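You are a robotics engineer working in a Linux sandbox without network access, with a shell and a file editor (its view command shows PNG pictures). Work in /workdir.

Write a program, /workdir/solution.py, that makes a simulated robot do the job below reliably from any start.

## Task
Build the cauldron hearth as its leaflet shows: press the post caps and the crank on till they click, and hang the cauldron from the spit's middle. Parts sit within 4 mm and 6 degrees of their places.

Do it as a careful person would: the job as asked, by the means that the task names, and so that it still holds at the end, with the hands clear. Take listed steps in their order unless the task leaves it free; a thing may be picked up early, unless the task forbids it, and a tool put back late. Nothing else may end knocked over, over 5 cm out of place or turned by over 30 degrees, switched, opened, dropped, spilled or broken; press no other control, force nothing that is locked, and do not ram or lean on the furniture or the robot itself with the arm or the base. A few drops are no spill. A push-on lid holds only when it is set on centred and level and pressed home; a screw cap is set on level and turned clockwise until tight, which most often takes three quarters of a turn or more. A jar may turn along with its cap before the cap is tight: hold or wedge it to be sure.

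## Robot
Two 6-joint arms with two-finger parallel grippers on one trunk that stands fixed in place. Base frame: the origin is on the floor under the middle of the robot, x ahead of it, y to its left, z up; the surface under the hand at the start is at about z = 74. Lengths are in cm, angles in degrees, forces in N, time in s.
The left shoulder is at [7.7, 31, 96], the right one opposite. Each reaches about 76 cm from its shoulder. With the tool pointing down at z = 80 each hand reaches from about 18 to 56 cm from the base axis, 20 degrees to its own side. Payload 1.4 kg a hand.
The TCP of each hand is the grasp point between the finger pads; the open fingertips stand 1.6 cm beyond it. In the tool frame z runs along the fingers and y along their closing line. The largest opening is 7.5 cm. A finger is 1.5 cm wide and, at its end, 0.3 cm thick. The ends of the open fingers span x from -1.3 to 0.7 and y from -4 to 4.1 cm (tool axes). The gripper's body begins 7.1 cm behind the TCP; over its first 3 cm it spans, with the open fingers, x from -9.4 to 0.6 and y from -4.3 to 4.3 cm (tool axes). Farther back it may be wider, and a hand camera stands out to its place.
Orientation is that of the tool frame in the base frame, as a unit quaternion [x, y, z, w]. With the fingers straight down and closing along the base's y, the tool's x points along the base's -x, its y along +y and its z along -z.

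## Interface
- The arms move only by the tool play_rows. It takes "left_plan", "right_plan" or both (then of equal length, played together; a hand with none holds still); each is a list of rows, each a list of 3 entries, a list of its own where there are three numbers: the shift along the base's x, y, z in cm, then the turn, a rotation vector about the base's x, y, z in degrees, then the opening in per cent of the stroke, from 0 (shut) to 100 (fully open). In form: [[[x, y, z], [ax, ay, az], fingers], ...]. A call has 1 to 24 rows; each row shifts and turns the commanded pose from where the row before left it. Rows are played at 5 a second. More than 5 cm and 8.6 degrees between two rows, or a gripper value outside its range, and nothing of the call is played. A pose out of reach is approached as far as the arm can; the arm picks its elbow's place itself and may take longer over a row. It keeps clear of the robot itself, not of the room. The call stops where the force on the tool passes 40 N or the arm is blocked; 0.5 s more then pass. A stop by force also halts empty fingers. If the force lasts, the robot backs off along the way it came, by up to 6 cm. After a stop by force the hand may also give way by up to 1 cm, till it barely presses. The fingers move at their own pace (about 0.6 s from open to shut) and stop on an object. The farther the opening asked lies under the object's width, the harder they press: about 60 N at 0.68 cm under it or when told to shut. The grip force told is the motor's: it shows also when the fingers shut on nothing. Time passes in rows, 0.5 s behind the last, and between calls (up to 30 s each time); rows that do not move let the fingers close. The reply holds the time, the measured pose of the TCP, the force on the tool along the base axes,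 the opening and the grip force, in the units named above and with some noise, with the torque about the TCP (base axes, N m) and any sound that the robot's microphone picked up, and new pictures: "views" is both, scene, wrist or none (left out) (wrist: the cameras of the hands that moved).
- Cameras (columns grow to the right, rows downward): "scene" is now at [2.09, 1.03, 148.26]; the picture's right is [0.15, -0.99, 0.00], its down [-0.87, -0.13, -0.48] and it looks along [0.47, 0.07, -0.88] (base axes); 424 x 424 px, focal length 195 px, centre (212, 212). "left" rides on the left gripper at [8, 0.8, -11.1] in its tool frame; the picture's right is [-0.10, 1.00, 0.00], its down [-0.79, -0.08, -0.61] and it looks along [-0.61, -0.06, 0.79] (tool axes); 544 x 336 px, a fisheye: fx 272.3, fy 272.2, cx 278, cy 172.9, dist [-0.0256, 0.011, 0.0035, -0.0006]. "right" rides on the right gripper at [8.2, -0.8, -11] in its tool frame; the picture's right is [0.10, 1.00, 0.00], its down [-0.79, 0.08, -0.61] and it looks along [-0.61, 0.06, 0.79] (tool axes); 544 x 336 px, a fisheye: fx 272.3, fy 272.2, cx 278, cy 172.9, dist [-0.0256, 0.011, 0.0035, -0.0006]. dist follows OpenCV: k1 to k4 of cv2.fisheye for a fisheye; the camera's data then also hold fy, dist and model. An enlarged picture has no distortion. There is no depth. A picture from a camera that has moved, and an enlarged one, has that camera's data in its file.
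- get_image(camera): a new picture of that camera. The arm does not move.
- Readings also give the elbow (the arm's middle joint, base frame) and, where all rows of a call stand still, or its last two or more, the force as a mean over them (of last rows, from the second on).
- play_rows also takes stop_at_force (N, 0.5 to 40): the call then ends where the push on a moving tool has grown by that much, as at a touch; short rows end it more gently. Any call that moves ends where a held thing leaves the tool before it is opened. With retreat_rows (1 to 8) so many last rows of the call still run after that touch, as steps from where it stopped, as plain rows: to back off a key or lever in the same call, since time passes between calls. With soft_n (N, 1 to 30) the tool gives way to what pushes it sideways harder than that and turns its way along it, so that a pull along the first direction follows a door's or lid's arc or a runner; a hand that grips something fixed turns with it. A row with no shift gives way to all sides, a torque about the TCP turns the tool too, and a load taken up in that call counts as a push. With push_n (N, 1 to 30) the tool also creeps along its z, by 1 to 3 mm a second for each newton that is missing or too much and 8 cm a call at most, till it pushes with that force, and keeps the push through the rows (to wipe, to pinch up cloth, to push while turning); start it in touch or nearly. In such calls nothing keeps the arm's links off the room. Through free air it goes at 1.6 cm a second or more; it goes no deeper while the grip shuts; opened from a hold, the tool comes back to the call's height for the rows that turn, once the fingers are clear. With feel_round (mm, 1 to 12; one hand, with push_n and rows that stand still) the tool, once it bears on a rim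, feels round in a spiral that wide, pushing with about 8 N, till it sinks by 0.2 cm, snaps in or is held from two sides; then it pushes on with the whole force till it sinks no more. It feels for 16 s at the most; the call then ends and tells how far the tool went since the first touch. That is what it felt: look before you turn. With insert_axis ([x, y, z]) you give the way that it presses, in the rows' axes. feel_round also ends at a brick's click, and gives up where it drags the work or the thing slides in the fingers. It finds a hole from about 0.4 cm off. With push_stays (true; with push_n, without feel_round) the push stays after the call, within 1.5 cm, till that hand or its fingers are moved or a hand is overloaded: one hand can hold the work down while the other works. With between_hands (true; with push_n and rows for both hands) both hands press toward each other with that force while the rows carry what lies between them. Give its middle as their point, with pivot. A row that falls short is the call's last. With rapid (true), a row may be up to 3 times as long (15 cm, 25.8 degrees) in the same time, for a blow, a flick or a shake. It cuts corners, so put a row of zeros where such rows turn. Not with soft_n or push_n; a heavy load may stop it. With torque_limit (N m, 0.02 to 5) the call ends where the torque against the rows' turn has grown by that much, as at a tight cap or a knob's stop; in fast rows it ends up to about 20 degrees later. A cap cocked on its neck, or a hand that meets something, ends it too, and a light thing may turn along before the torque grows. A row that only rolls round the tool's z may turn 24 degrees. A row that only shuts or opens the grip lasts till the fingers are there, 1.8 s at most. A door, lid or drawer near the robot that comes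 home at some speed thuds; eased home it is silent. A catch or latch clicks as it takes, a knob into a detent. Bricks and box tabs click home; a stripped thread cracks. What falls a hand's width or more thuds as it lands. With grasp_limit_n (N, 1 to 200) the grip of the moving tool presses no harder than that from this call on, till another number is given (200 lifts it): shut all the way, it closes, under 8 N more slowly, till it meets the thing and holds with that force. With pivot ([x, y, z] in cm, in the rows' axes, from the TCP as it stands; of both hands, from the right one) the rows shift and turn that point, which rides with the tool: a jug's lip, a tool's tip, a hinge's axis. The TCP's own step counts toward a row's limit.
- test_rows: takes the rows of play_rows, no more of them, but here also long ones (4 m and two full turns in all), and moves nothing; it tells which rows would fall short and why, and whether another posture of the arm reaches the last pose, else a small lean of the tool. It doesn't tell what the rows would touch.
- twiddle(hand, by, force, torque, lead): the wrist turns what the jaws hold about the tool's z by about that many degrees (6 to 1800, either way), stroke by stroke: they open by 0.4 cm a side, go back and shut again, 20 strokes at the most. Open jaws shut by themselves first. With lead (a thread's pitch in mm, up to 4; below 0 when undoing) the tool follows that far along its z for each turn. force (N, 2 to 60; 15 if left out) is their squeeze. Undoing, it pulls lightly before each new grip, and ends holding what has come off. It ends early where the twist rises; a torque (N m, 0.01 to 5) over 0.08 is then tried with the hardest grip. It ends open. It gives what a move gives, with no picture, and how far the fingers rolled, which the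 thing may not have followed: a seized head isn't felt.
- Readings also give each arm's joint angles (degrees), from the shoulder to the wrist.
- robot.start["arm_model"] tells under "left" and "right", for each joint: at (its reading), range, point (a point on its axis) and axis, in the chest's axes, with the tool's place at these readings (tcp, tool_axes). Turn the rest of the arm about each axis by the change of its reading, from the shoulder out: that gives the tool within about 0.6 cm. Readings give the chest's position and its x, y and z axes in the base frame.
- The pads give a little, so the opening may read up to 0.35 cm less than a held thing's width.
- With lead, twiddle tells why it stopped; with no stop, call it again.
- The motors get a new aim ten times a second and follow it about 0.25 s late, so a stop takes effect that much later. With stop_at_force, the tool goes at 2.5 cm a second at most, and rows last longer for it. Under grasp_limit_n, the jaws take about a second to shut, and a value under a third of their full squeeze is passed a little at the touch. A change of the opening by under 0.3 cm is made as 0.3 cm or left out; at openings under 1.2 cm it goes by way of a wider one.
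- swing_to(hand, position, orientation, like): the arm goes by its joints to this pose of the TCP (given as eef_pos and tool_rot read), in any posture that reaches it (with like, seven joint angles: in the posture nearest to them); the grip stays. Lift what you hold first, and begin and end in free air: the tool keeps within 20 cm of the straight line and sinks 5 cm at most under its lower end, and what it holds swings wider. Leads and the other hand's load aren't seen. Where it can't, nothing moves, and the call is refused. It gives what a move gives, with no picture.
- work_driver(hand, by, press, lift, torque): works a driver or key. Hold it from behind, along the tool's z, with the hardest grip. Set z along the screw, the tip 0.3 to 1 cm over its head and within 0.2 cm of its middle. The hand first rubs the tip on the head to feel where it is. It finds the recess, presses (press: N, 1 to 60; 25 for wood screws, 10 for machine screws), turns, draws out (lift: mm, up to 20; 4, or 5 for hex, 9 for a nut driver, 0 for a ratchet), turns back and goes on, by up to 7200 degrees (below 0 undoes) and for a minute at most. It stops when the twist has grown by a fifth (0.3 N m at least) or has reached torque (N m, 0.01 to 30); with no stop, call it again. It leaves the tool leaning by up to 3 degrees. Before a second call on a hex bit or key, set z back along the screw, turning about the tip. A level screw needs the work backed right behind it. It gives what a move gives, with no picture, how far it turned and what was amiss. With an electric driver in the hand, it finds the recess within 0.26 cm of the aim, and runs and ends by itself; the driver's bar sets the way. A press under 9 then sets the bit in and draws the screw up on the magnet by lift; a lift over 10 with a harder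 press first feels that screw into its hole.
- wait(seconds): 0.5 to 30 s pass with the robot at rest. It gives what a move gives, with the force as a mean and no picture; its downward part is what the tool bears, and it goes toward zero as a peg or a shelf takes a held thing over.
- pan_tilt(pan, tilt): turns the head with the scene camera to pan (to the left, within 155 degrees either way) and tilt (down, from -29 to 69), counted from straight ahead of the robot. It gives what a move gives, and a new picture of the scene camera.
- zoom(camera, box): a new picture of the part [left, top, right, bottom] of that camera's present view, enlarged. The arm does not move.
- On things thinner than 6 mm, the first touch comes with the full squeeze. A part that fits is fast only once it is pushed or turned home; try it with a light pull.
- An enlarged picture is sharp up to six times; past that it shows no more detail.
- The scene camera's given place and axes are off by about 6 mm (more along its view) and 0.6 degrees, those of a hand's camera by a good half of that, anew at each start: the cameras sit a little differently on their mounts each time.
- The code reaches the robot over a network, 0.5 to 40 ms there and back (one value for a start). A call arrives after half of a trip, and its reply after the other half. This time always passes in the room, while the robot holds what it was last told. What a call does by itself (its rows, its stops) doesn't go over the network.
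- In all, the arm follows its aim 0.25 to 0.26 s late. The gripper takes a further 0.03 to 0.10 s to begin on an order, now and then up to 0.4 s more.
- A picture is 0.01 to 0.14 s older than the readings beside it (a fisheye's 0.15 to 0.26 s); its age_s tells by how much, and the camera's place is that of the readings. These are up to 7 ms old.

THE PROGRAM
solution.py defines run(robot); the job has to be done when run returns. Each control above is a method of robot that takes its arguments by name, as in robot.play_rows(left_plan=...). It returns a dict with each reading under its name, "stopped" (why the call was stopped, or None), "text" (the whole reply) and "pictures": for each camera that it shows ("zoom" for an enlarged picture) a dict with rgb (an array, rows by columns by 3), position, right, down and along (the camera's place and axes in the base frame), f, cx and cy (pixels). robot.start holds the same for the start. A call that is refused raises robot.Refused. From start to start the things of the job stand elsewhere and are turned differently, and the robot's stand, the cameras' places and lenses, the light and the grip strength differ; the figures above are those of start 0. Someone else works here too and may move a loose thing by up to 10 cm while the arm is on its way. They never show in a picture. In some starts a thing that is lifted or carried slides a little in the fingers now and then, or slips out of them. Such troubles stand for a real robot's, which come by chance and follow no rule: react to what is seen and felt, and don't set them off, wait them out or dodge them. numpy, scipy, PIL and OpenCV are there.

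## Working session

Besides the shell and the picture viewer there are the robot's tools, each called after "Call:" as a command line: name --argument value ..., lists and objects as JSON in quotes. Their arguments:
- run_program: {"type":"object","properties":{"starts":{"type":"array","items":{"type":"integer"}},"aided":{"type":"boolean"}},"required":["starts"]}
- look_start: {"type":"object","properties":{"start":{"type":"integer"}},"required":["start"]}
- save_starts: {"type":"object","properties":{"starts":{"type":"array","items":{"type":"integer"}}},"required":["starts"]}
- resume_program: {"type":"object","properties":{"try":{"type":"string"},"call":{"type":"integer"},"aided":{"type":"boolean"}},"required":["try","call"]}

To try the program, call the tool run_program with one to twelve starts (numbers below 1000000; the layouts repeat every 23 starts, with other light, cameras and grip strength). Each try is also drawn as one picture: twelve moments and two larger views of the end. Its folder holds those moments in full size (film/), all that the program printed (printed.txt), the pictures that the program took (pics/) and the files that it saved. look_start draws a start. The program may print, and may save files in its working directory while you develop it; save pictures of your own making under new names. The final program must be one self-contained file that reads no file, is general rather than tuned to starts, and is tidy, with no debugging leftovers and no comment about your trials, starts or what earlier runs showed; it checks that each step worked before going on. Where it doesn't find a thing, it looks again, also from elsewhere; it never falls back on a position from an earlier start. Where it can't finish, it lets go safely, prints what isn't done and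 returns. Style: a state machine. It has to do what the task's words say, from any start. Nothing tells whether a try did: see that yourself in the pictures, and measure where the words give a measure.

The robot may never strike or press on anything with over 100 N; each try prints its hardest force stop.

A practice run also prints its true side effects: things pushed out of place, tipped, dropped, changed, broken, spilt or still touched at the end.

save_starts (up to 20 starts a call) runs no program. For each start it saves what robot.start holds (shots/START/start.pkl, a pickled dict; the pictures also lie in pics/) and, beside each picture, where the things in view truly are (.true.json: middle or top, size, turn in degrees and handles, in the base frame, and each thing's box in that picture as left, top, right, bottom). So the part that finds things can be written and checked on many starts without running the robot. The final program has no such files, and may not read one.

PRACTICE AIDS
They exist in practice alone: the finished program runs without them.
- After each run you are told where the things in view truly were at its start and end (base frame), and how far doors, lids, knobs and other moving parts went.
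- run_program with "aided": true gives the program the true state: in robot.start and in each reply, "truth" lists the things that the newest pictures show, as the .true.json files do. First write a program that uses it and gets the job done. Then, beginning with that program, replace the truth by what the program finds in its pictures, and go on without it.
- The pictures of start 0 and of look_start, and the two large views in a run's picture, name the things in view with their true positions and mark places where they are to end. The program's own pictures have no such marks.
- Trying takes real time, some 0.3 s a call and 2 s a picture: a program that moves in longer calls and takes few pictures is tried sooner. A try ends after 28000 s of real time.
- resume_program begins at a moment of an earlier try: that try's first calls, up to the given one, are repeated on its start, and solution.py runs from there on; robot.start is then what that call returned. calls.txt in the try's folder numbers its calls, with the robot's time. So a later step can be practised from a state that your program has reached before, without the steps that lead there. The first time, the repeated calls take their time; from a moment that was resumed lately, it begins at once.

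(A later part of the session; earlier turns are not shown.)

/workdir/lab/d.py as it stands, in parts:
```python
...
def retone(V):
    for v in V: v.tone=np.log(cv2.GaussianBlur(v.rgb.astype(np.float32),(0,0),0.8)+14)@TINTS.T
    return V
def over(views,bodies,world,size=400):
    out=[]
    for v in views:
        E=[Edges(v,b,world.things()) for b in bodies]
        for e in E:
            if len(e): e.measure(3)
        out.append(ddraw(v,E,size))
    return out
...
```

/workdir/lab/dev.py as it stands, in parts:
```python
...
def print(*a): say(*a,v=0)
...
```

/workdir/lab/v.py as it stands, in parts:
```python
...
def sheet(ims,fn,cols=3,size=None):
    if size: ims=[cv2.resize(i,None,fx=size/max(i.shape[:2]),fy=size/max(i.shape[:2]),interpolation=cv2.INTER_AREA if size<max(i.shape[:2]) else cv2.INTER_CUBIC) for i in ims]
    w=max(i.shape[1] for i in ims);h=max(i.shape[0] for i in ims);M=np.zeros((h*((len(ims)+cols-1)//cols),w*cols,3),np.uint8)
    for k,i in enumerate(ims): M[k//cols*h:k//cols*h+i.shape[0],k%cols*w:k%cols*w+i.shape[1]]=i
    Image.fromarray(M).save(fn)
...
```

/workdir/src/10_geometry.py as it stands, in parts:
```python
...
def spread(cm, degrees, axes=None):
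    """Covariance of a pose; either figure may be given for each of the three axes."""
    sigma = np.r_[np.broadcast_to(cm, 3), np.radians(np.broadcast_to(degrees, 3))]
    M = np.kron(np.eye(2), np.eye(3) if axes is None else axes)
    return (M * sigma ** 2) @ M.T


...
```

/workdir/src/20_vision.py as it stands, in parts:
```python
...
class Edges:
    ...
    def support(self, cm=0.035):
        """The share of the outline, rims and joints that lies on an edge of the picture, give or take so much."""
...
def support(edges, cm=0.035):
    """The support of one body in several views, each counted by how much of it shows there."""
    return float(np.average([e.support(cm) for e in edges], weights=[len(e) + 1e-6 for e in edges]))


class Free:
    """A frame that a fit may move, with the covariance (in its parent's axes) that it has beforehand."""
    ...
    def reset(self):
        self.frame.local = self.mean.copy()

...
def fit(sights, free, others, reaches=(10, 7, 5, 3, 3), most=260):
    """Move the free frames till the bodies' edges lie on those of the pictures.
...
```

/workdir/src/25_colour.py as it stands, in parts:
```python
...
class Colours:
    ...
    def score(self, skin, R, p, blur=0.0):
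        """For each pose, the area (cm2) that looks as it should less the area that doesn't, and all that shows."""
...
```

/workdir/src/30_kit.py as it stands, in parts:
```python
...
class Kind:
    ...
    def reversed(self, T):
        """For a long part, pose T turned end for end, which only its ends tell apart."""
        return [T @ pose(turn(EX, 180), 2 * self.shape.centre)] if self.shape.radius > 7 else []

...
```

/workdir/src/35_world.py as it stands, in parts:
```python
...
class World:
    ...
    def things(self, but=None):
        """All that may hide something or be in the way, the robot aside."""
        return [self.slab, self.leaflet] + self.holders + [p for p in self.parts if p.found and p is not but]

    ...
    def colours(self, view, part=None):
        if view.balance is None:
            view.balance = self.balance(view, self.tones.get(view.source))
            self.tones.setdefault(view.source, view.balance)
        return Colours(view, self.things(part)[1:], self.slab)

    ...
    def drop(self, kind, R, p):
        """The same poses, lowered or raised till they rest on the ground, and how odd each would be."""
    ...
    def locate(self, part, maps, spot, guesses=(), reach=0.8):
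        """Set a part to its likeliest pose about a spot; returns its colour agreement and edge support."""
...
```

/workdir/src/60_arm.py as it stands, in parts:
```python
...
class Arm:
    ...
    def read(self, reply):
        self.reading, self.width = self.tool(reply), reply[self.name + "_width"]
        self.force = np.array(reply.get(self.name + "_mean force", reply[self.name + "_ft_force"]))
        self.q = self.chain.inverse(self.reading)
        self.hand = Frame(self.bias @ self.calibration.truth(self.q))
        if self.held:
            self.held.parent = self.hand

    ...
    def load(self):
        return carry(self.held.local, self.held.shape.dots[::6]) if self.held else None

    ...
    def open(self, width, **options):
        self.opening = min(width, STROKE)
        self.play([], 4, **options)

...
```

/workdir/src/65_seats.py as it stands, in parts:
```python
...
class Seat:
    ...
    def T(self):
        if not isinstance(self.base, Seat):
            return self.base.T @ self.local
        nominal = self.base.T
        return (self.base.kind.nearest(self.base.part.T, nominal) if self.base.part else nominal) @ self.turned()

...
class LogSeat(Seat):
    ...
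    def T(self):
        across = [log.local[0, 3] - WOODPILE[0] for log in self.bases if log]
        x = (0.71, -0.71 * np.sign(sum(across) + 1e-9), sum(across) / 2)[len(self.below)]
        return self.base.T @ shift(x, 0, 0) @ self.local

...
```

```bash
cd /workdir && cat src/50_space.py src/55_grips.py src/25_colour.py; cat lab/dev.py lab/d.py lab/loc.py lab/why.py lab/ed.py
```

```text
# ---------------------------------------------------------------- keeping clear

# The robot's base and chest, each as the x and z that it reaches to.
BODY, SHOULDER_RADIUS = ((16.5, 86.0), (7.0, 100.0)), 7.0
SPHERE = directions(20)


def ball_dots(centres, radii):
    return (centres[:, None] + radii[:, None, None] * SPHERE).reshape(-1, 3)


def off_body(chain, q, opening):
    """How far the robot, by its own readings, has the hand and the wrist from its body in a stack of postures."""
    links, sizes = arm_balls(chain, q)
    x, y, z = np.moveaxis(np.concatenate([hand_centres(chain.forward(q), opening), links[:, :-3]], 1), -1, 0)
    body = np.linalg.norm([x - chain.foot[0], y - chain.foot[1], np.maximum(z - chain.foot[2], 0)], axis=0) - SHOULDER_RADIUS
    for front, top in BODY:
        body = np.minimum(body, np.hypot(np.maximum(x - front, 0), np.maximum(z - top, 0)))
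    return (body - np.r_[BALLS[:, 3], sizes[:-3]]).min(1)


def clearance(tree, centres, radii, limit):
    """How far the nearest ball of each row keeps from the tree's points, up to a limit."""
    room = np.full(len(centres), limit, float)
    for group in (radii < 0.8, radii >= 0.8):
        if group.any() and len(centres):
            distance = tree.query(centres[:, group], distance_upper_bound=limit + radii[group].max())[0]
            room = np.minimum(room, (distance - radii[group]).min(1))
    return room


class Space:
    """The room that the table, the things on it, the robot's body and the other arm leave to one arm.

    A plan keeps a reserve of room and reach, which a lenient space gives up."""

    def __init__(self, arm, but=(), alone=False, floor=0.0, lenient=False):
        self.arm, self.world, self.floor, self.lenient = arm, arm.world, floor, lenient
        dots = [carry(b.T, b.shape.dots) for b in arm.world.things() if b not in but and b is not arm.held]
        self.tree = cKDTree(np.vstack(dots if alone else dots + [arm.other.dots()]))

    def room(self, T, q, opening, limit, load=None):
        """Clearance of the hand, the forearm and a load (points in the tool frame) in a stack of postures."""
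        links, sizes = arm_balls(self.arm.chain, q)
        centres, radii = np.concatenate([hand_centres(T, opening), links], 1), np.r_[BALLS[:, 3], sizes]
        if load is not None:
            centres, radii = np.concatenate([centres, carry(T, load)], 1), np.r_[radii, np.full(len(load), 0.1)]
        room = (centres[..., 2] - self.world.level(centres) - radii).min(1) - self.floor
        live = room > -0.4
        room[live] = np.minimum(room[live], clearance(self.tree, centres[live], radii, limit))
        return np.minimum(room, limit)

    def cost(self, T, opening, need, load=None):
        """What speaks against each of a stack of hand poses; infinite if out of reach or tighter than need."""
        q = self.arm.calibration.posture(T)
        spare = leeway(q)
        least_spare, least_room, least_off = (0.5, -0.25, 0.1) if self.lenient else (4, 0, 0.6)
        live = spare > least_spare
        opening = np.broadcast_to(opening, len(T))
        live[live] = off_body(self.arm.chain, q[live], opening[live]) > least_off
        room = self.room(T[live], q[live], opening[live], need + 1.2, load) - need
        cost = np.full(len(T), np.inf)
        cost[live] = 4 * np.exp(-np.maximum(room, 0) / 0.3) + 4 * np.exp(-spare[live] / 7)
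        cost[live] += np.where(room < least_room, np.inf, 0)
        return cost

    def screened(self, eyes, point, skip):
        """Whether something stands in the line from each eye to a point, its last few centimetres aside."""
        to = eyes - point
        steps = np.linspace(skip, np.linalg.norm(to, axis=1), 16).T
        return clearance(self.tree, point + unit(to)[:, None] * steps[..., None], np.zeros(16), 0.9) < 0.8

    def route(self, goal, margin):
        """Postures, one for each row, that lead from the present one to the goal; None if there are none."""
        arm, calibration, rng = self.arm, self.arm.calibration, self.world.rng
        load, opening = arm.load(), arm.width
        ends = np.array([arm.q, goal])
        places = calibration.truth(ends)
        tight = self.room(places, ends, opening, margin, load)
        least_off = min(off_body(arm.chain, ends, opening).min() - 0.1, 0.5)

        def spare(q):
            T = calibration.truth(q)
            away = np.linalg.norm(T[:, None, :3, 3] - places[:, :3, 3], axis=2)
            room = self.room(T, q, opening, margin + 1.5, load)
            need = np.minimum((tight - 0.1 - 0.2 * np.abs(tight) + 0.15 * away).min(1), margin)
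            return np.minimum(room - need, off_body(arm.chain, q, opening) - least_off), room, T

        def leg(a, b):
            return np.linspace(a, b, int(np.abs(b - a).max() / 1.2) + 3)

        nodes = ends
        if spare(leg(*ends))[0].min() < 0:
            T = calibration.truth(np.linspace(*ends, 5))
            moves = [(back, up, pull) for back in (0, 3, 7) for up in (0, 4, 9, 16, 23) for pull in (0, 8)]
            vias = [shift(-pull, 0, up) @ U @ shift(0, 0, -back) for U in T for back, up, pull in moves]
            vias += [nudge(vias[i], rng.normal(0, (5, 5, 4, 0.4, 0.4, 0.4))) for i in rng.integers(len(vias), size=60)]
            q = calibration.posture(np.array(vias))
            q = q[leeway(q) > 1]
            q = q[np.abs(q[:, None] - ends).max(2).min(1) > 1]
            nodes = np.vstack([ends, q[spare(q)[0] > 0.2]])
        marks = np.c_[nodes / 4, calibration.truth(nodes)[:, :3, 3]]
        length, tried = np.linalg.norm(marks[:, None] - marks, axis=2) + 2, set()
        while len(tried) < 500:
            before = dijkstra(length, indices=1, return_predecessors=True)[1]
            if before[0] < 0:
                return None
            path = [0]
            while path[-1] != 1:
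                path.append(before[path[-1]])
            for a, b in zip(path, path[1:]):
                if (a, b) not in tried:
                    tried.add((a, b))
                    if spare(leg(nodes[a], nodes[b]))[0].min() < 0:
                        length[a, b] = length[b, a] = 0
                        length[[a, b]] *= 1.02
                        length[:, [a, b]] *= 1.02
                        break
            else:
                return np.vstack([self.pace(q, *spare(q)[1:]) for q in map(leg, nodes[path], nodes[path[1:]])])
        return None

    @staticmethod
    def pace(q, room, T):
        """Thin a straight leg out to rows, the shorter the less room there is; it ends with a row at rest."""
        shifts = np.linalg.norm(np.diff(T[:, :3, 3], axis=0), axis=1)
        turns = np.degrees(Rotation.from_matrix(T[1:, :3, :3] @ T[:-1, :3, :3].swapaxes(1, 2)).magnitude())
        turns = np.maximum(turns, np.abs(np.diff(q, axis=0)).max(1))
        time = np.r_[0, np.cumsum(np.maximum(shifts, turns / 2) / np.clip(room[1:], 1.0, 3.2))]
        at = np.interp(np.linspace(0, time[-1], int(time[-1]) + 2), time, np.linspace(0, 1, len(q)))
        return q[0] + np.outer(np.r_[at[1:], 1], q[-1] - q[0])


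# ---------------------------------------------------------------- choosing grips

# How much wider than a part the fingers stand to take it and to let it go.
TAKE_SLACK, LEAVE_SLACK = 1.4, 0.7
PASSING_COST, SET_DOWN_COST = 10.0, 22.0


class Grips:
    """Ways to hold a part: for each the tool's pose in the part's frame, once for every twin of the part."""

    def __init__(self, kind, poses, widths, drawbacks):
        self.kind, self.widths, self.drawbacks = kind, widths, drawbacks
        self.poses = pose(kind.twins) @ poses[:, None]
        self.tree = cKDTree(kind.shape.dots)
        self.stand_offs = np.full(len(poses), 3.0)
        near = np.arange(len(poses))
        while len(near):
            T = poses[near] @ pose(p=np.outer(self.stand_offs[near], -EZ))
            near = near[np.minimum(self.room(T, widths[near] + TAKE_SLACK), self.room(T, widths[near] / 2)) < 1.2]
            self.stand_offs[near] += 1.5

    def room(self, T, opening):
        return clearance(self.tree, hand_centres(T, opening), BALLS[:, 3], 1.3)

    def workable(self):
        """Those in which the hand meets the part with its pads only, and can be drawn off it."""
        keep = np.flatnonzero(self.stand_offs < 11)
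        for back in (0, 0.7, 1.5, 3, 5):
            keep = keep[self.room(self.poses[keep, 0] @ shift(0, 0, -back), self.widths[keep] + 0.5) > 0.15]
        return Grips(self.kind, self.poses[keep, 0], self.widths[keep], self.drawbacks[keep])

    @cached_property
    def lay_costs(self):
        """What speaks against each grip for laying the part down: the hand has to come from above and clear the ground."""
        ups, poses = self.kind.ups.T, self.poses[:, 0]
        height = (hand_centres(poses, self.widths + LEAVE_SLACK) @ ups - BALLS[:, 3:4]).min(1) - (self.kind.shape.points @ ups).min(0)
        steep = -poses[:, :3, 2] @ ups
        return np.where((height > 0.06) & (steep > 0.7), 5 * (1 - steep), np.inf).min(1)

    def costs(self, space, course, slack, watch=None):
        """What speaks against each grip on a part that rests at the first pose of a course and is carried along it.

        watch is a point that the camera should see well, the way that the part goes there, and the part's pose."""
        count = self.poses.shape[1]
        poses = self.poses.reshape(-1, 4, 4)
        widths, stand_offs = np.repeat(self.widths, count), np.repeat(self.stand_offs, count)
        stages = [(course[0], 0, slack, 0.05), (course[0], 1, slack, 0.7), (course[0], 0.5, slack, 0.2),
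                  (course[0], 0.2, slack, 0.1)] + [(T, 0, 0, 0.05) for T in course[1:]]
        cost, live = np.zeros(len(poses)), np.arange(len(poses))
        for T, back, extra, need in stages:
            hands = T @ poses[live] @ pose(p=np.outer(back * stand_offs[live], -EZ))
            cost[live] = np.maximum(cost[live], space.cost(hands, widths[live] + extra, need))
            live = live[np.isfinite(cost[live])]
        if watch is not None and len(live):
            point, way, T = watch
            cameras = T @ poses[live] @ space.arm.calibration.mount
            x, y, z = carry(inverse(cameras), point).T
            slant = np.degrees(np.arccos(unit(point - cameras[:, :3, 3]) @ way))
            cost[live] += np.minimum(((slant - 52) / 20) ** 2, 4) + np.linalg.norm([x, y, z], axis=0) / 8
            cost[live] += 6 * ((np.abs(y) > 0.52 * z) | (np.abs(x) > z))
            cost[live] += 3 * space.screened(cameras[:, :3, 3], point, 3.0)
        return cost.reshape(-1, count)

    def hand(self, k, twin=0):
        """Points on the hand that has this grip, in the part's frame."""
        return ball_dots(hand_centres(self.poses[k, twin][None], self.widths[k] + LEAVE_SLACK)[0], BALLS[:, 3])


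def sample(costs, n):
    """Up to n of the choices with a finite cost: all of the cheapest, ever fewer of the dearer ones."""
    order = np.argsort(costs)[:np.isfinite(costs).sum()]
    return order[np.unique(np.geomspace(1, len(order), n).astype(int)) - 1] if len(order) else order


class Handover:
    """The best way to pass a part from one hand to the other in the air; its cost is infinite if there is none.

    Each side comes as an arm, its grips, and what each of them costs before or after the passing."""

    def __init__(self, giver, gives, give_costs, taker, takes, take_costs):
        self.cost, self.giver, self.taker, self.takes = np.inf, giver, taker, takes
        self.give = self.offer = self.take = None
        rng, pairs = giver.world.rng, []
        best_gives, best_takes = sample(give_costs, 60), sample(take_costs, 60)
        if not len(best_gives) or not len(best_takes):
            return
        twins = np.arange(0, takes.poses.shape[1], 1 + takes.kind.round)
        b, twin = (m.ravel() for m in np.meshgrid(best_takes, twins))
        for a in best_gives:
            tree, room = cKDTree(gives.hand(a)), np.full(len(b), 1.2)
            away = gives.poses[a, 0, :3, 2]
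            for back, gone, slack in ((0, 0, TAKE_SLACK), (0, 0, 0), (1.5, 0, TAKE_SLACK), (4, 0, TAKE_SLACK),
                                      (0, 1.5, 0), (0, 4, 0)):
                live = room > 0.3
                T = shift(gone * away) @ takes.poses[b[live], twin[live]] @ shift(0, 0, -back)
                centres = hand_centres(T, takes.widths[b[live]] + slack)
                room[live] = np.minimum(room[live], clearance(tree, centres, BALLS[:, 3], 1.2))
            cost = give_costs[a] + take_costs[b] + 10 * np.exp(-np.abs(room) / 0.4)
            pairs += [(cost[i], a, b[i], twin[i]) for i in np.flatnonzero(room > 0.3)]
        spaces = [Space(arm, alone=True) for arm in (giver, taker)]
        offers = pose(np.array([aim(giver.side * rng.uniform(-130, 30), rng.uniform(-10, 100), rng.uniform(-70, 70))
                                for _ in range(2500)]), rng.uniform((28, -12, 88), (44, 12, 106), (2500, 3)))
        offer_costs = spaces[0].cost(offers, STROKE, 3.0) + spaces[0].cost(offers @ shift(0, 0, -6), STROKE, 2.0)
        offers, offer_costs = offers[np.isfinite(offer_costs)], offer_costs[np.isfinite(offer_costs)]
        for cost, a, k, twin in sorted(pairs)[:400]:
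            if cost + 1 > self.cost:
                break
            parts = offers @ inverse(gives.poses[a, 0])
            grasps = parts @ takes.poses[k, twin]
            ease = offer_costs + 4 * np.exp(-leeway(taker.chain.inverse(grasps)) / 7)
            ease += 2 * (1 - parts[:, 2, 2]) * takes.kind.stands
            for i in np.argsort(ease)[:4]:
                if ease[i] < 8 and cost + ease[i] < self.cost:
                    ease[i] += self.crowding(spaces[1], offers[i], grasps[i], parts[i], takes.stand_offs[k])
                    if cost + ease[i] < self.cost:
                        self.cost, self.give, self.offer, self.take = cost + ease[i], a, offers[i], (k, twin)

    def crowding(self, space, offer, grasp, part, stand_off):
        """What speaks against the taker's pose, given the table and the giver's arm."""
        shape = self.takes.kind.shape
        hands = np.array([grasp, grasp @ shift(0, 0, -stand_off - 1)])
        cost = space.cost(hands, STROKE, 2.5, carry(inverse(grasp) @ part, shape.dots[::20])).max()
        if np.isinf(cost):
            return cost
        (ours, sizes), (theirs, _) = (arm_balls(arm.chain, arm.calibration.posture(T[None]))
                                      for arm, T in ((self.taker, grasp), (self.giver, offer)))
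        for links, other_links, T in ((ours, theirs, offer), (theirs, ours, grasp)):
            tree = cKDTree(ball_dots(np.r_[other_links[0], hand_centres(T[None], STROKE)[0]], np.r_[sizes, BALLS[:, 3]]))
            cost += np.inf if clearance(tree, links, sizes, 3.0)[0] < 2.5 else 0
        return cost


# ---------------------------------------------------------------- finding shapes by their colours

# Tone of each material as against the board's, then its spread in brightness and in tint.
< truncated lines 269-306 >
...olour == colour])
                if cover.any():
                    self.known = np.maximum(self.known, cv2.dilate(cover, np.ones((5, 5))) * 4 * self.likeness(colour))
        self.maps = {}

    def likeness(self, colour):
        mean, light, tint = PALETTE[colour]
        z = (self.tone - np.float32(mean)) / np.float32([light, tint, tint])
        return (1 + (z * z).sum(2) / 6) ** -4.5 * np.float32(0.06 / tint)

    def cover(self, body, solids):
        mask = np.zeros(self.tone.shape[:2], np.uint8)
        back = inverse(self.view.camera.T) @ body.T
        for solid in solids:
            d = carry(back, solid.points)
            d = d[d[:, 2] > 1]
            if len(d) > 2:
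                pixels = (self.view.centre + self.view.f * d[:, :2] / d[:, 2:]) / 2
                cv2.fillConvexPoly(mask, cv2.convexHull(np.round(pixels).astype(np.int32)), 1)
        return mask

    def odds(self, colour, blur=0):
        if (colour, blur) not in self.maps:
            if blur:
                out = cv2.GaussianBlur(self.odds(colour), (0, 0), blur / 2)
            else:
                own = self.likeness(colour)
                out = (own - self.ground) / (own + self.ground + self.known)
            self.maps[colour, blur] = out
        return self.maps[colour, blur]

    def score(self, skin, R, p, blur=0.0):
        """For each pose, the area (cm2) that looks as it should less the area that doesn't, and all that shows."""
        C = self.view.camera.T
        to_eye = C[:3, 3] - p
        shown = skin.shown[(np.einsum("nij,ni->nj", R, to_eye) @ BEARINGS.T).argmax(1)]
        d = (skin.points @ (C[:3, :3].T @ R).transpose(0, 2, 1) - (to_eye @ C[:3, :3])[:, None]).astype(np.float32)
        pixels = (np.float32(self.view.centre) + np.float32(self.view.f) * d[..., :2] / np.maximum(d[..., 2:], 1)) / 2
        blur = round(blur * self.view.f / np.linalg.norm(to_eye[0]) / 2) * 2
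        total = np.zeros(len(p))
        for colour in skin.palette:
            k = skin.colours == colour
            odds = cv2.remap(self.odds(colour, blur), pixels[:, k], None, cv2.INTER_LINEAR)
            total += (odds * shown[:, k]).sum(1)
        return total, shown.sum(1)

    def spots(self, colour, z, area):
        """Patches of a colour that are about as large as the given area, as points at height z."""
        mask = (self.odds(colour, 3) > 0.25).astype(np.uint8)
        _, _, stats, centres = cv2.connectedComponentsWithStats(cv2.morphologyEx(mask, cv2.MORPH_CLOSE, np.ones((3, 3))))
        if len(centres) < 2:
            return []
        points = self.view.at_height(2 * centres[1:], z)
        size = stats[1:, 4] * (2 * np.linalg.norm(points - self.view.camera.T[:3, 3], axis=1) / self.view.f) ** 2 / area
        return [(min(s, 1 / s), p) for s, p in zip(size, points) if 0.06 < s < 4]


# ================= development wrapper (not part of the final program)
import pickle,time,os,traceback,sys
from PIL import Image
np.set_printoptions(precision=2,suppress=True,linewidth=190)
NAME={'flame':'flame light','ring':'fire ring','toadstool':'little toadstool','pumpkin':'little pumpkin','cap':'post cap','cauldron':'hook cauldron','log':'fire log','post':'forked post','spit':'spit bar','big gear':'big spit gear','little gear':'little spit gear','crank':'spit crank'}
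class D: n=0;arm=None;truth={};log=[];job=None;pics=0;verbose=1;t0=time.time();state='';ctx='';maps=0
def say(*a,v=1):
    line=' '.join(' '.join(('%.2f'%x if isinstance(x,float) else str(x)) for x in a).replace('[ ','[').replace(' ]',']').split())
    open('full.txt','a').write('%d %s\n'%(D.n,line))
    if v<=D.verbose: __import__('builtins').print(D.n,line)
def print(*a): say(*a,v=0)
class Proxy:
    def __init__(s,r): s._r=r;s.start=r.start;s.Refused=r.Refused
    def __getattr__(s,name):
        def f(**kw):
            r=getattr(s._r,name)(**kw);D.n+=1
            if 'truth' in r: D.truth=r['truth']
            if name=='play_rows':
                extra=[l for l in r['text'].split('\n') if not l.startswith(('left_','right_','chest','head','time','truth','stops so far')) and 'joints allow' not in l]
                if extra: say('  >',' | '.join(extra)[:260],v=2)
            return r
        return f
def true_of(part):
    t=[t for t in D.truth if t['name']==NAME[part.kind.name]]
    return min(t,key=lambda t:np.linalg.norm(t['centre']-part.middle)) if t else None
def vs_truth(part):
    t=true_of(part)
    if not t: return ''
    w=D.job.world;tilt=angle(part.T[:3,2],EZ)
    e=part.middle+D.off-t['centre'];a=D.job.arm if part.parent is not w.slab else D.arm;r=part.middle-(a.hand.T@a.calibration.mount)[:3,3] if a else EZ
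    return 'e %s tilt %.1f/%s ray %.1f%%'%(e,tilt,t['tilt'],100*(e@r)/(r@r))
D.off=np.zeros(3)
def draw(view,edges,size=400):
    k=size/max(view.rgb.shape[:2]);im=cv2.resize((255*(view.rgb/255.)**.8).astype(np.uint8),None,fx=k,fy=k,interpolation=cv2.INTER_AREA)
    for e in edges:
        if e.view is view and len(e):
            good=np.abs(e.miss())<1.5 if hasattr(e,'found') else np.ones(len(e),bool)
            for p,g in zip(e.pixels[::2],good[::2]): cv2.circle(im,tuple(np.round(((p+.5)*k-.5)*16).astype(int)),12,(0,255,255) if g else (255,0,255),-1,cv2.LINE_AA,4)
    cv2.putText(im,'%d %s'%(D.n,D.state),(4,14),0,.45,(255,255,0));return im
def snap(views,bodies):
    os.makedirs('dbg',exist_ok=True)
    for i,v in enumerate(views):
        E=[Edges(v,b,D.job.world.things()) for b in bodies]
        for e in E:
            if len(e): e.measure(3)
        Image.fromarray(draw(v,E)).save('dbg/%04d_%d.jpg'%(D.n,i),quality=88)
def wrap(cls,name):
    def deco(f):
        old=getattr(cls,name);setattr(cls,name,lambda s,*a,**k:f(old,s,*a,**k))
    return deco
@wrap(Arm,'refine')
def _(old,s,views,parts,*a,**k):
    os.makedirs('see',exist_ok=True);V=[]
    for m in views: v=View.__new__(View);v.__dict__=dict(m.__dict__,tone=None);v.__dict__.pop('light',0);V.append(v)
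    if D.truth: dump('see/%04d.pkl'%D.n,(s,V,parts,true_of(parts[0]),D.off,D.state))
    D.arm=s;h,l=s.hand.T.copy(),[p.local.copy() for p in parts];r=old(s,views,parts,*a,**k);snap(views,[s.world.slab]+parts)
    x=twist(parts[0].local,l[0]);j=D.job
    say('  see',parts[0].kind.name,np.array(r),'h %.2f'%gap(s.hand.T,h)[0],'p %.2f %.1f'%gap(parts[0].local,l[0]),vs_truth(parts[0]),v=2);return r
@wrap(Arm,'read')
def _(old,s,r):
    old(s,r);j=D.job
    D.log.append((D.n,s.name,D.state,s.q,s.command,s.force,np.array(r[s.name+'_torque']),s.width))
    if j and D.state=='press' and s is not j.arm: say('   other',twist(s.hand.T,j.anchor)[:3],'F',s.force.round(1),v=3)
    if j and j.part is not None and s.held is j.part and D.state in('insert','push','press','swing','release','hang'):
        T=j.part.kind.nearest(j.seat.T,j.part.T);x=twist(j.part.T@shift(j.seat.tip),T@shift(j.seat.tip))
        say('   at',x[:3],np.degrees(x[3:]).round(1),'F',s.force.round(1),'w',s.width,v=3)
@wrap(Calibration,'learn')
def _(old,s,q,c,cov):
    x=twist(c,s.truth(q)@s.mount);old(s,q,c,cov);say('  cal',q.round(),x[:3],np.degrees(x[3:]),v=3)
def dump(name,obj):
    class P(pickle.Pickler):
        def persistent_id(s,o):
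            if isinstance(o,Proxy) or getattr(o,'__name__','')=='f': return ('robot',)
            if isinstance(o,Kind): return ('kind',o.name)
            for k in D.job.world.kinds.values():
                if o is k.shape: return ('shape',k.name)
            if isinstance(o,type) and o.__name__ in globals() and globals()[o.__name__] is o and o.__module__==Frame.__module__: return ('class',o.__name__)
    with open(name,'wb') as f: P(f).dump(obj)
def load(name,robot,K):
    class U(pickle.Unpickler):
        def persistent_load(s,i): return robot if i[0]=='robot' else K[i[1]] if i[0]=='kind' else K[i[1]].shape if i[0]=='shape' else globals()[i[1]]
    return U(open(name,'rb')).load()
@wrap(Finder,'inspect')
def _(old,s,part):
    D.keep=[];r=old(s,part);say('inspect',part.kind.name,r,np.array(D.last),part.middle.round(1),vs_truth(part),v=2);return r
@wrap(World,'locate')
def _(old,s,part,maps,spot,*a,**k):
    r=D.last=old(s,part,maps,spot,*a,**k)
    if len(maps)>1:
        snap([m.view for m in maps],[part]);os.makedirs('loc',exist_ok=True);V=[]
        for m in maps: v=View.__new__(View);v.__dict__=dict(m.view.__dict__,tone=None);v.__dict__.pop('light',0);V.append(v)
        dump('loc/%04d.pkl'%D.n,(s,part,V,spot,true_of(part),D.off))
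    else: say('  guess',part.kind.name,np.array(r),part.middle.round(1),v=3)
    return r
@wrap(Seat,'miss')
def _(old,s,part):
    D.miss=old(s,part)
    if D.state=='check': say('  miss',np.array(D.miss),v=2)
    return D.miss
_plan=plan_pick
def plan_pick(arms,part,seat,*more):
    r=_plan(arms,part,seat,*more)
    if r: a,k,t=r;G=part.kind.grips;say('plan',part.kind.name,a.name,'w',G.widths[k],'pad',carry(G.poses[k,0],(0,0,.9)).round(1),'z',(part.T@G.poses[k,t])[:3,2].round(1),'off',G.stand_offs[k],v=2)
    return r
def run(robot):
    px=Proxy(robot);D.verbose=CFG.get('v',1)
    if CFG.get('resume'):
        job,name,D.n,D.off=load(CFG['resume'],px,make_kinds());job.__dict__.pop('recover',0);job.__dict__.pop('report',0);state=getattr(job,CFG.get('state',name))
        fresh=make_seats(job.world)
        for a,b in zip(job.seats,fresh):
            b.part,b.turn,b.clicked=a.part,a.turn,a.clicked
            if a.part: a.part.seat=b
            if job.seat is a: job.seat=b
        job.seats=fresh
        for b in fresh:
            if b.part: b.rest(b.part)
        for k,v in dict(anchor=None,tries=0).items(): job.__dict__.setdefault(k,v)
        job.finder.surveyed=True
        for a in job.arms: a.__dict__.setdefault('grip',None);a.__dict__.setdefault('contact',np.zeros(3))
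        job.world.__dict__.setdefault('clicked',False)
    else: job=Job(px);state=job.survey
    D.job=job;os.makedirs('ck',exist_ok=True)
    if 'only' in CFG: job.seats=[s for i,s in enumerate(job.seats) if i in CFG['only']]
    if 'prep' in CFG: state=CFG['prep'](job,state) or state
    def traced(state):
        def f():
            D.state=state.__name__;t=time.time()
            if D.state in CFG.get('stop',()): return None
            if D.state in('choose','inspect','carry','insert','hang','push','recover'): dump('ck/%04d_%s.pkl'%(D.n,D.state),(job,D.state,D.n,D.off))
            nxt=state()
            if D.state=='survey' and D.truth:
                t0=[t for t in D.truth if t['name']=='spit crank']
                if t0: D.off=np.r_[np.array(t0[0]['centre'][:2])+(1.1,21)-job.world.slab.T[:2,3],0]
            if D.state=='check' and job.part.seat:
                t=true_of(job.part);say('placed',job.part.kind.name,'miss',np.array(D.miss),'true off',(np.array(t['centre'])-D.off-carry(job.seat.T,job.part.shape.centre)).round(1) if t else '','%ds'%(time.time()-D.t0),v=2)
            else: say('-',D.state,'%.0fs'%(time.time()-t),v=2)
            return traced(nxt) if nxt else None
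        return f
    job.recover=traced(job.recover)
    job.report=traced(job.report)
    try: job.run(traced(state))
    except Exception: print(traceback.format_exc()[-1200:])
    pickle.dump(D.log,open('log.pkl','wb'));say('end','%ds'%(time.time()-D.t0))
exec(open('/workdir/lab/v.py').read())
import os;os.chdir('/tmp')
_src=open('/workdir/lab/dev.py').read()
exec(_src[:_src.index('def wrap(')].replace('def draw(','def ddraw(').replace('(draw(v,E))','(ddraw(v,E))'))
exec(_src[_src.index('def load(name'):_src.index("@wrap(Finder,'inspect')")])
K=make_kinds()
def retone(V):
    for v in V: v.tone=np.log(cv2.GaussianBlur(v.rgb.astype(np.float32),(0,0),0.8)+14)@TINTS.T
    return V
def over(views,bodies,world,size=400):
    out=[]
    for v in views:
        E=[Edges(v,b,world.things()) for b in bodies]
        for e in E:
            if len(e): e.measure(3)
        out.append(ddraw(v,E,size))
    return out
import json
def mosaic(run,first=0):
    F=sorted(glob.glob(run+'/pics/*zoom.png'),key=lambda f:int(f.split('/')[-1].split('_')[0]))[first:first+6]
    c=json.load(open(F[0][:-3]+'json'));I=[np.array(Image.open(f).convert('RGB')) for f in F]
    c['rgb']=np.vstack([np.hstack(I[:3]),np.hstack(I[3:])]);return View('scene',c,Frame(camera_pose(c)))
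def truth0(layout): return json.load(open(f'/workdir/shots/{layout}/pics/000_scene.true.json'))['things']
def pic(run,call):
    Z=[int(l.split()[0]) for l in open(run+'/calls.txt') if l.strip().endswith('zoom')]
    f=sorted(glob.glob(run+'/pics/*zoom.png'),key=lambda f:int(f.split('/')[-1].split('_')[0]))[Z.index(call)]
    c=json.load(open(f[:-3]+'json'));c['rgb']=np.array(Image.open(f).convert('RGB'));return c
def hview(run,call,arm):
    v=View(arm.name,pic(run,call),Frame(arm.calibration.mount,arm.hand),arm.screens(0.1)+arm.other.screens(0.4));v.doubt=arm.calibration.doubt(arm.q);return v
def see(run,n):
    arm,V,parts,t,off,st=load('/workdir/runs/%s/see/%04d.pkl'%(run,n),None,K);return arm,retone(V),parts,t,off
exec(open('/workdir/lab/d.py').read())
import sys,time
ims=[]
for f in sorted(glob.glob(f'/workdir/runs/{sys.argv[1]}/loc/*.pkl')):
  w,part,V,spot,t,off=load(f,None,K)
  if part.kind.name not in sys.argv[2:]: continue
  part.shape=part.kind.shape;retone(V);t0=time.time();maps=[w.colours(v,part) for v in V];r=w.locate(part,maps,spot)
  print(f[-21:-4],part.kind.name,np.array(r),'tilt',angle(part.T[:3,2],EZ),t and t['tilt'],t and part.middle+off-t['centre'],'%.0fs'%(time.time()-t0))
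  if r[1]<.7: ims+=over(V,[part],w,300)
if ims: sheet(ims[:12],'/tmp/o.png',6)
exec(open('/workdir/lab/d.py').read())
def ck(run,n,st='choose'):
    f=[f for f in sorted(glob.glob(f'/workdir/runs/{run}/ck/*_{st}.pkl')) if int(f.split('/')[-1][:4])<=n][-1]
    job=load(f,None,K)[0];return job
def why(job,part=None,seat=None):
    part=part or job.part;seat=seat or job.seat;G=part.kind.grips
    print(part.kind.name,part.middle,'axis',part.T[:3,2],'grips',G.poses.shape[:2])
    for a in job.arms:
        sp=Space(a,[part],alone=True,lenient=True);H=(part.T@G.poses).reshape(-1,4,4);w=np.repeat(G.widths,G.poses.shape[1]);q=a.calibration.posture(H)
        r=leeway(q)>0.5;b=r.copy();b[r]=off_body(a.chain,q[r],w[r]+1.4)>0.1
        room=np.full(len(H),-9.);room[b]=sp.room(H[b],q[b],w[b]+1.4,2)
        lift=[shift(0,0,h)@part.T for h in (0,1.5,3)];c=G.costs(sp,lift,TAKE_SLACK);pl=seat.costs(G,sp)[0]
        print(a.name,'reach',r.sum(),'body',b.sum(),'room',(room>-.2).sum(),'best room',room.max(),'picks',np.isfinite(c).sum(),c.min(),'places',np.isfinite(pl).sum(),'both',np.isfinite(c.min(1)+pl).sum())
def sub(fn,a,b,c=1):
    fn=[f for f in __import__('glob').glob('/workdir/src/*.py') if fn in f][0] if '/' not in fn else fn
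    s=open(fn).read();assert a in s,(fn,a);open(fn,'w').write(s.replace(a,b,c))
def cut(fn,a,b,new):
    fn=[f for f in __import__('glob').glob('/workdir/src/*.py') if fn in f][0] if '/' not in fn else fn
    s=open(fn).read();i=s.index(a);j=s.index(b,i) if b else len(s);open(fn,'w').write(s[:i]+new+s[j:])
```

```bash
cd /workdir && cat src/20_vision.py; sed -n 1,40p src/25_colour.py
```

```text
# ---------------------------------------------------------------- fitting shapes to pictures

# Log colour is split into brightness and two tints; tints count more, as shadows leave them alone.
TINTS = np.array([[1 / 3, 1 / 3, 1 / 3], [1.6, -1.6, 0], [0, 1.3, -1.3]], np.float32)
# How far (cm) a body's whole outline may seem swollen or shrunk by gloss and blur.
OUTLINE_DOUBT = 0.008


class View:
    """An enlarged (pinhole) picture, the frame of its camera and the pieces of the robot that may show in it."""

    def __init__(self, source, picture, camera, screens=()):
        self.source, self.camera, self.screens = source, camera, list(screens)
        self.balance = self.doubt = None
        self.rgb = np.asarray(picture["rgb"])
        self.f = picture["f"]
        self.centre = np.array([picture["cx"], picture["cy"]]) - 0.5
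        self.size = np.array(self.rgb.shape[1::-1])
        smooth = cv2.GaussianBlur(self.rgb.astype(np.float32), (0, 0), 0.8)
        self.tone = np.log(smooth + 14) @ TINTS.T

    @cached_property
    def light(self):
        """The picture in linear light, in which blur doesn't shift an edge toward its dark side."""
        return cv2.GaussianBlur((self.rgb / np.float32(255)) ** 2.2, (0, 0), 0.7)

    def project(self, points):
        d = carry(inverse(self.camera.T), points)
        return self.centre + self.f * d[..., :2] / np.maximum(d[..., 2:], 0.5)

    def rays(self, pixels):
        d = np.c_[(np.atleast_2d(pixels) - self.centre) / self.f, np.ones(len(np.atleast_2d(pixels)))]
        return unit(d @ self.camera.T[:3, :3].T)

    def at_height(self, pixels, z):
        eye, d = self.camera.T[:3, 3], self.rays(pixels)
        return eye + d * ((z - eye[2]) / d[:, 2])[:, None]

    def holds(self, pixels, border=0):
        return np.all((pixels >= border) & (pixels <= self.size - 1 - border), axis=-1)

    def sample(self, pixels, image=None):
        grid = pixels.reshape(len(pixels), -1, 2).astype(np.float32)
        out = cv2.remap(self.tone if image is None else image, grid, None, cv2.INTER_LINEAR,
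                        borderMode=cv2.BORDER_REPLICATE)
        return out.reshape(pixels.shape[:-1] + out.shape[2:])

    def hidden(self, points, bodies):
        hit = np.zeros(len(points), bool)
        eye = self.camera.T[:3, 3]
        length = np.linalg.norm(points - eye, axis=1)
        rays = (points - eye) / length[:, None]
        for body in bodies + self.screens:
            T, reach = body.T, body.shape.radius + body.margin
            to = carry(T, body.shape.centre) - eye
            along = rays @ to
            near = np.flatnonzero(~hit & (to @ to - along ** 2 < reach ** 2) & (along - reach < length))
            if len(near):
                back = inverse(T)
                hit[near] = body.shape.blocks(carry(back, eye), carry(back, points[near]), body.margin)
        return hit


class Edges:
    """Points on the edges of a body that a view should show."""

    def __init__(self, view, body, others, most=260):
        self.view, self.body = view, body
        shape, T = body.shape, body.T
        e = shape.edges
        eye = carry(inverse(T), view.camera.T[:3, 3])
        facing = (unit(eye - e[:, 0])[:, None] * e[:, 2:]).sum(2)
        contour = (facing[:, 0] > 0) != (facing[:, 1] > 0)
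        drawn = shape.sharp | (shape.kind != OUTLINE)
        chosen = np.flatnonzero(contour | (drawn & (facing.min(1) > 0.15)))
        ends = view.project(carry(T, e[chosen, :2]))
        length = np.linalg.norm(ends[:, 1] - ends[:, 0], axis=1)
        length *= view.holds(ends, -60).any(1) & (length < 900)
        total = np.cumsum(length)
        self.step = max(3.0, length.sum() / most)
        at = np.arange(self.step / 2, length.sum(), self.step)
        k = np.minimum(np.searchsorted(total, at), len(total) - 1)
        part = ((total[k] - at) / length[k])[:, None]
        index = chosen[k]
        points = e[index, 0] * part + e[index, 1] * (1 - part)
        sight = unit(points - eye)
        outward = unit(e[index, 2] + e[index, 3])
        across = unit(np.cross(sight, e[index, 1] - e[index, 0]))
        across *= np.where(contour[index] & ((across * outward).sum(1) < 0), -1, 1)[:, None]
        smooth = contour[index] & ~shape.sharp[index]
        across[smooth] = unit(outward - sight * (outward * sight).sum(1, keepdims=True))[smooth]
        world = carry(T, points)
        keep = view.holds(view.project(world), 3)
        self.framed = int(keep.sum())
        keep[keep] = ~shape.blocks(eye, points[keep])
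        self.own = int(keep.sum())
        keep[keep] = ~view.hidden(world[keep], [b for b in others if b is not body])
        self.points, self.across = points[keep], across[keep]
        self.kind, self.contour = shape.kind[index][keep], contour[index][keep]
        self.main = self.contour | (self.kind != OUTLINE)
        self.place()

    def __len__(self):
        return len(self.points)

    def place(self):
        """Project the points and the directions across their edges."""
        T = self.body.T
        self.world = carry(T, self.points)
        self.pixels = self.view.project(self.world)
        along = np.cross(self.across @ T[:3, :3].T, unit(self.world - self.view.camera.T[:3, 3]))
        self.tangent = unit(self.view.project(self.world + 0.01 * along) - self.pixels)
        normal = self.tangent[:, ::-1] * [1, -1]
        outward = self.view.project(self.world + 0.01 * self.across @ T[:3, :3].T) - self.pixels
        self.normal = normal * np.sign((normal * outward).sum(1, keepdims=True))

    def profile(self, pixels, reach, image=None):
        """The picture, pixel by pixel across each point's edge."""
        steps = np.arange(-reach, reach + 1)[None, :, None, None]
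        side = np.array([-1.5, 0, 1.5])[None, None, :, None]
        grid = pixels[:, None, None] + steps * self.normal[:, None, None] + side * self.tangent[:, None, None]
        return self.view.sample(grid, image).mean(2)

    def steepest(self, pixels):
        """How far from these pixels the light changes fastest."""
        light, steps = self.profile(pixels, 3, self.view.light), np.arange(-2.5, 3)
        change = (light[:, 5] - light[:, 1]) / (light.mean(1) + 0.003) ** 2
        slope = np.maximum((np.diff(light, axis=1) * change[:, None]).sum(2), 0) ** 2 * np.exp(-steps ** 2 / 24)
        return slope @ steps / (slope.sum(1) + 1e-12)

    def response(self, pixels, reach):
        """How much the picture looks like each point's edge, pixel by pixel across it."""
        tone = self.profile(pixels, reach + 4)
        out = np.linalg.norm(tone[:, 5:-3] - tone[:, 3:-5], axis=2)
        joint = self.kind == JOINT
        if joint.any():
            grey = tone[joint, :, 0]
            middle = (grey[:, 3:-5] + 2 * grey[:, 4:-4] + grey[:, 5:-3]) / 4
            sides = (grey[:, :-8] + grey[:, 1:-7] + grey[:, 7:-1] + grey[:, 8:]) / 4
            out[joint] = 1.5 * np.maximum(sides - middle, 0)
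        return out

    def measure(self, reach):
        """Pick for each point the likeliest edge within reach; note where and how clear it is."""
        r = self.response(self.pixels, reach + 1)
        mid = r[:, 1:-1]
        peak = (mid >= r[:, :-2]) & (mid > r[:, 2:])
        steps = np.arange(-reach, reach + 1)
        worth = peak * mid / (mid + 0.2) * np.exp(-0.5 * (steps / (0.6 * reach)) ** 2)
        k = worth.argmax(1)
        i = np.arange(len(k))
        a, b, c = r[i, k], r[i, k + 1], r[i, k + 2]
        offset = steps[k] + np.clip(0.5 * (a - c) / np.minimum(a - 2 * b + c, -1e-6), -0.5, 0.5)
        offset += self.steepest(self.pixels + offset[:, None] * self.normal) * (self.kind != JOINT)
        self.found = self.pixels + offset[:, None] * self.normal
        self.clear = np.clip((b - 0.035) / 0.09, 0, 1) * (worth[i, k] > 0)
        self.weight = self.clear * worth[i, k] / (worth.sum(1) + 1e-6) * np.where(self.main, 1.0, 0.4)

    def miss(self):
        return ((self.pixels - self.found) * self.normal).sum(1)

    def pull(self):
        """How each point's miss grows as the point moves in the room."""
        C = self.view.camera.T
        d = carry(inverse(C), self.world)
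        n = self.normal
        g = np.c_[n, -(n * d[:, :2]).sum(1) / d[:, 2]] * (self.view.f / d[:, 2:])
        return g @ C[:3, :3].T

    def support(self, cm=0.035):
        """The share of the outline, rims and joints that lies on an edge of the picture, give or take so much."""
        if self.main.sum() < 4:
            return 0.0
        distance = np.linalg.norm(self.world.mean(0) - self.view.camera.T[:3, 3])
        within = max(1.3, cm * self.view.f / distance)
        return float((self.clear * np.exp(-0.5 * (self.miss() / within) ** 2))[self.main].mean())


def support(edges, cm=0.035):
    """The support of one body in several views, each counted by how much of it shows there."""
    return float(np.average([e.support(cm) for e in edges], weights=[len(e) + 1e-6 for e in edges]))


class Free:
    """A frame that a fit may move, with the covariance (in its parent's axes) that it has beforehand."""

    def __init__(self, frame, covariance):
        self.frame, self.mean, self.covariance = frame, frame.local.copy(), covariance
        self.axes = np.kron(np.eye(2), np.eye(3) if frame.parent is None else frame.parent.T[:3, :3])
        self.prior = np.linalg.inv(self.axes @ covariance @ self.axes.T)

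    def centre(self):
        return self.mean if self.frame.parent is None else self.frame.parent.T @ self.mean

    def reset(self):
        self.frame.local = self.mean.copy()

    def surprise(self):
        """The square of how many standard deviations it has been moved."""
        x = twist(self.frame.T, self.centre())
        return x @ self.prior @ x


def fit(sights, free, others, reaches=(10, 7, 5, 3, 3), most=260):
    """Move the free frames till the bodies' edges lie on those of the pictures.

    sights are (view, body) pairs; others are the bodies that may stand in front.
    Returns the edges of each sight; each Free gets the covariance that is left."""
    size = 6 * len(free)
    edges = []
    for reach in reaches:
        edges = [Edges(view, body, others, most) for view, body in sights]
        seen = [e for e in edges if len(e)]
        for e in seen:
            e.measure(reach)
        for _ in range(3 if free else 0):
            H, b = np.zeros((size, size)), np.zeros(size)
            for i, v in enumerate(free):
                s = slice(6 * i, 6 * i + 6)
                H[s, s] = v.prior
                b[s] = v.prior @ twist(v.frame.T, v.centre())
            for e in seen:
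                miss, pull = e.miss(), e.pull()
                J = np.zeros((len(e), size))
                for i, v in enumerate(free):
                    sign = int(e.body.rides_on(v.frame)) - int(e.view.camera.rides_on(v.frame))
                    if sign:
                        J[:, 6 * i:6 * i + 6] = sign * np.c_[pull, np.cross(e.world - v.frame.T[:3, 3], pull)]
                noise = 0.5 + 0.25 * reach
                w = e.weight / (1 + (miss / (0.2 + 0.3 * reach)) ** 2) ** 2 / noise ** 2 * min(1, e.step / 8)
                swelling = e.contour * np.linalg.norm(pull, axis=1) * OUTLINE_DOUBT
                shared = w * swelling / np.sqrt(1 + w @ swelling ** 2)
                H += (J.T * w) @ J - np.outer(shared @ J, shared @ J)
                b += J.T @ (w * miss) - (shared @ J) * (shared @ miss)
            C = np.linalg.inv(H)
            x = -C @ b
            for i, v in enumerate(free):
                s = slice(6 * i, 6 * i + 6)
                v.frame.T, v.covariance = nudge(v.frame.T, x[s]), v.axes.T @ C[s, s] @ v.axes
            for e in seen:
                e.place()
    return edges


def best_shift(edges, reach):
    """The shift (pixels) within reach that lays all these edges of one view on the picture's."""
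    edges = [e for e in edges if len(e)]
    if not edges:
        return np.zeros(2)
    view = edges[0].view
    scale = max(1, int(np.ceil(reach / 9)))
    tone = cv2.GaussianBlur(view.tone, (0, 0), 0.6 * scale)
    du = cv2.Sobel(tone, -1, 1, 0, ksize=1) * scale
    dv = cv2.Sobel(tone, -1, 0, 1, ksize=1) * scale
    groove = cv2.GaussianBlur(tone[..., 0], (0, 0), 2 * scale) - tone[..., 0]
    steps = np.arange(-9, 10) * scale
    shifts = np.stack(np.meshgrid(steps, steps), -1).reshape(-1, 2)
    score = np.zeros(len(shifts))
    for e in edges:
        grid, n = e.pixels[:, None] + shifts, e.normal[:, None, None]
        a, b = view.sample(grid, du), view.sample(grid, dv)
        across = np.linalg.norm(a * n[..., 0] + b * n[..., 1], axis=2)
        along = np.linalg.norm(a * n[..., 1] - b * n[..., 0], axis=2)
        r = np.maximum(np.where(e.kind[:, None] == JOINT, 3 * view.sample(grid, groove), across - along), 0)
        score += e.step * (r / (r + 0.15)).sum(0)
    score *= np.exp(-0.5 * (shifts ** 2).sum(1) / (2.0 * reach) ** 2)
    return shifts[score.argmax()].astype(float)


def take_shift(edges, pixels, free):
    """Move one free frame, as its prior likes best, so that these edges shift by so many pixels."""
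    e = max(edges, key=len)
    if not len(e):
        return
    C = e.view.camera.T
    point = e.world.mean(0)
    d = carry(inverse(C), point)
    g = np.c_[np.eye(2), -d[:2] / d[2]] * e.view.f / d[2] @ C[:3, :3].T
    J = np.c_[g, np.cross(point - free.frame.T[:3, 3], g)] * (1 if e.body.rides_on(free.frame) else -1)
    P = np.linalg.inv(free.prior)
    free.frame.T = nudge(free.frame.T, P @ J.T @ np.linalg.solve(J @ P @ J.T + np.eye(2), pixels))


# ---------------------------------------------------------------- finding shapes by their colours

# Tone of each material as against the board's, then its spread in brightness and in tint.
PALETTE = {
    "board": ((0.0, 0.0, 0.0), 0.4, 0.06), "table": ((0.2, -0.13, -0.09), 0.4, 0.055),
    "mat": ((-0.06, -0.92, -0.23), 0.35, 0.1), "holder": ((-0.1, -0.1, -0.1), 0.4, 0.06),
    "slab": ((-0.11, -0.33, -0.4), 0.25, 0.06), "paper": ((0.0, -0.32, -0.37), 0.6, 0.15),
    "white": ((0.3, -0.29, -0.32), 0.35, 0.08), "grey": ((-0.45, -0.3, -0.35), 0.35, 0.08),
    "black": ((-0.95, -0.3, -0.38), 0.35, 0.11), "steel": ((-0.1, -0.27, -0.33), 0.6, 0.11),
    "brass": ((-0.38, 0.05, 0.48), 0.45, 0.18), "copper": ((-0.43, 0.46, 0.13), 0.4, 0.14),
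    "red": ((-0.42, 0.95, -0.22), 0.45, 0.26), "orange": ((-0.22, 0.58, 0.5), 0.4, 0.22),
    "bark": ((-0.55, -0.01, -0.18), 0.3, 0.07), "wood": ((-0.62, 0.25, 0.05), 0.35, 0.1),
    "brew": ((-0.36, -1.29, 1.05), 0.4, 0.3)}
GROUNDS = ("board", "table", "mat")
BEARINGS = directions(160)


class Skin:
    """Points on a shape, and the area that each stands for as seen from each bearing."""

    def __init__(self, shape):
        points, _, _, area = shape.surface(0.3)
        self.points, normals, self.colours, area = shape.surface(np.sqrt(len(points) * area / 260))
        self.palette = sorted(set(self.colours))
        self.shown = np.array([area * np.maximum(normals @ d, 0) * ~shape.blocks(100 * d, self.points + 0.03 * normals)
                               for d in BEARINGS], np.float32)
        self.area = float(np.median(self.shown.sum(1)))


class Colours:
    """For each pixel of a view, how much more it looks like a given material than like its ground."""

    def __init__(self, view, bodies, slab):
        self.view = view
        self.tone = view.tone[::2, ::2] - view.balance
        self.ground = np.max([self.likeness(c) for c in GROUNDS], axis=0) + 0.003
        self.ground = np.maximum(self.ground, self.likeness("slab") * self.cover(slab, slab.shape.solids[:1]))
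        self.known = np.zeros_like(self.ground)
        for body in bodies + view.screens:
            for colour in {s.colour for s in body.shape.solids}:
```

```bash
cd /workdir && cat > /tmp/t1.py <<'E'
exec(open('/workdir/lab/d.py').read())
w,part,V,spot,t,off=load('/workdir/runs/032_start70/loc/0615.pkl',None,K)
part.shape=part.kind.shape;retone(V)
maps=[w.colours(v,part) for v in V];r=w.locate(part,maps,spot);T=part.T.copy()
ims=[]
for U in (T,part.kind.reversed(T)[0]):
    part.T=U;hands=[Free(v.camera.parent,v.doubt) for v in V[1:]];free=Free(part,spread((.3,.3,.2),6))
    e=fit([(v,part) for v in V],[free]+hands,w.things(part),(12,8,5,3),200)
    R,p=part.T[None,:3,:3],part.T[None,:3,3]
    area,whole=np.sum([m.score(part.kind.skin,R,p) for m in maps],axis=0).ravel()
    print(part.T[:3,2],support(e),area/2/part.kind.skin.area,area/whole,w.drop(part.kind,R,p)[1],[len(x) for x in e])
    ims+=over(V,[part],w,500)
    for h in hands:h.reset()
sheet(ims,'/tmp/o.png',2)
E
python3 /tmp/t1.py
```

```text
0 [0.91 0.41 -0. ] 0.87 0.63 0.53 [0.] [195, 193]
0 [-0.91 -0.41 0.01] 0.95 0.51 0.53 [0.] [191, 188]
```

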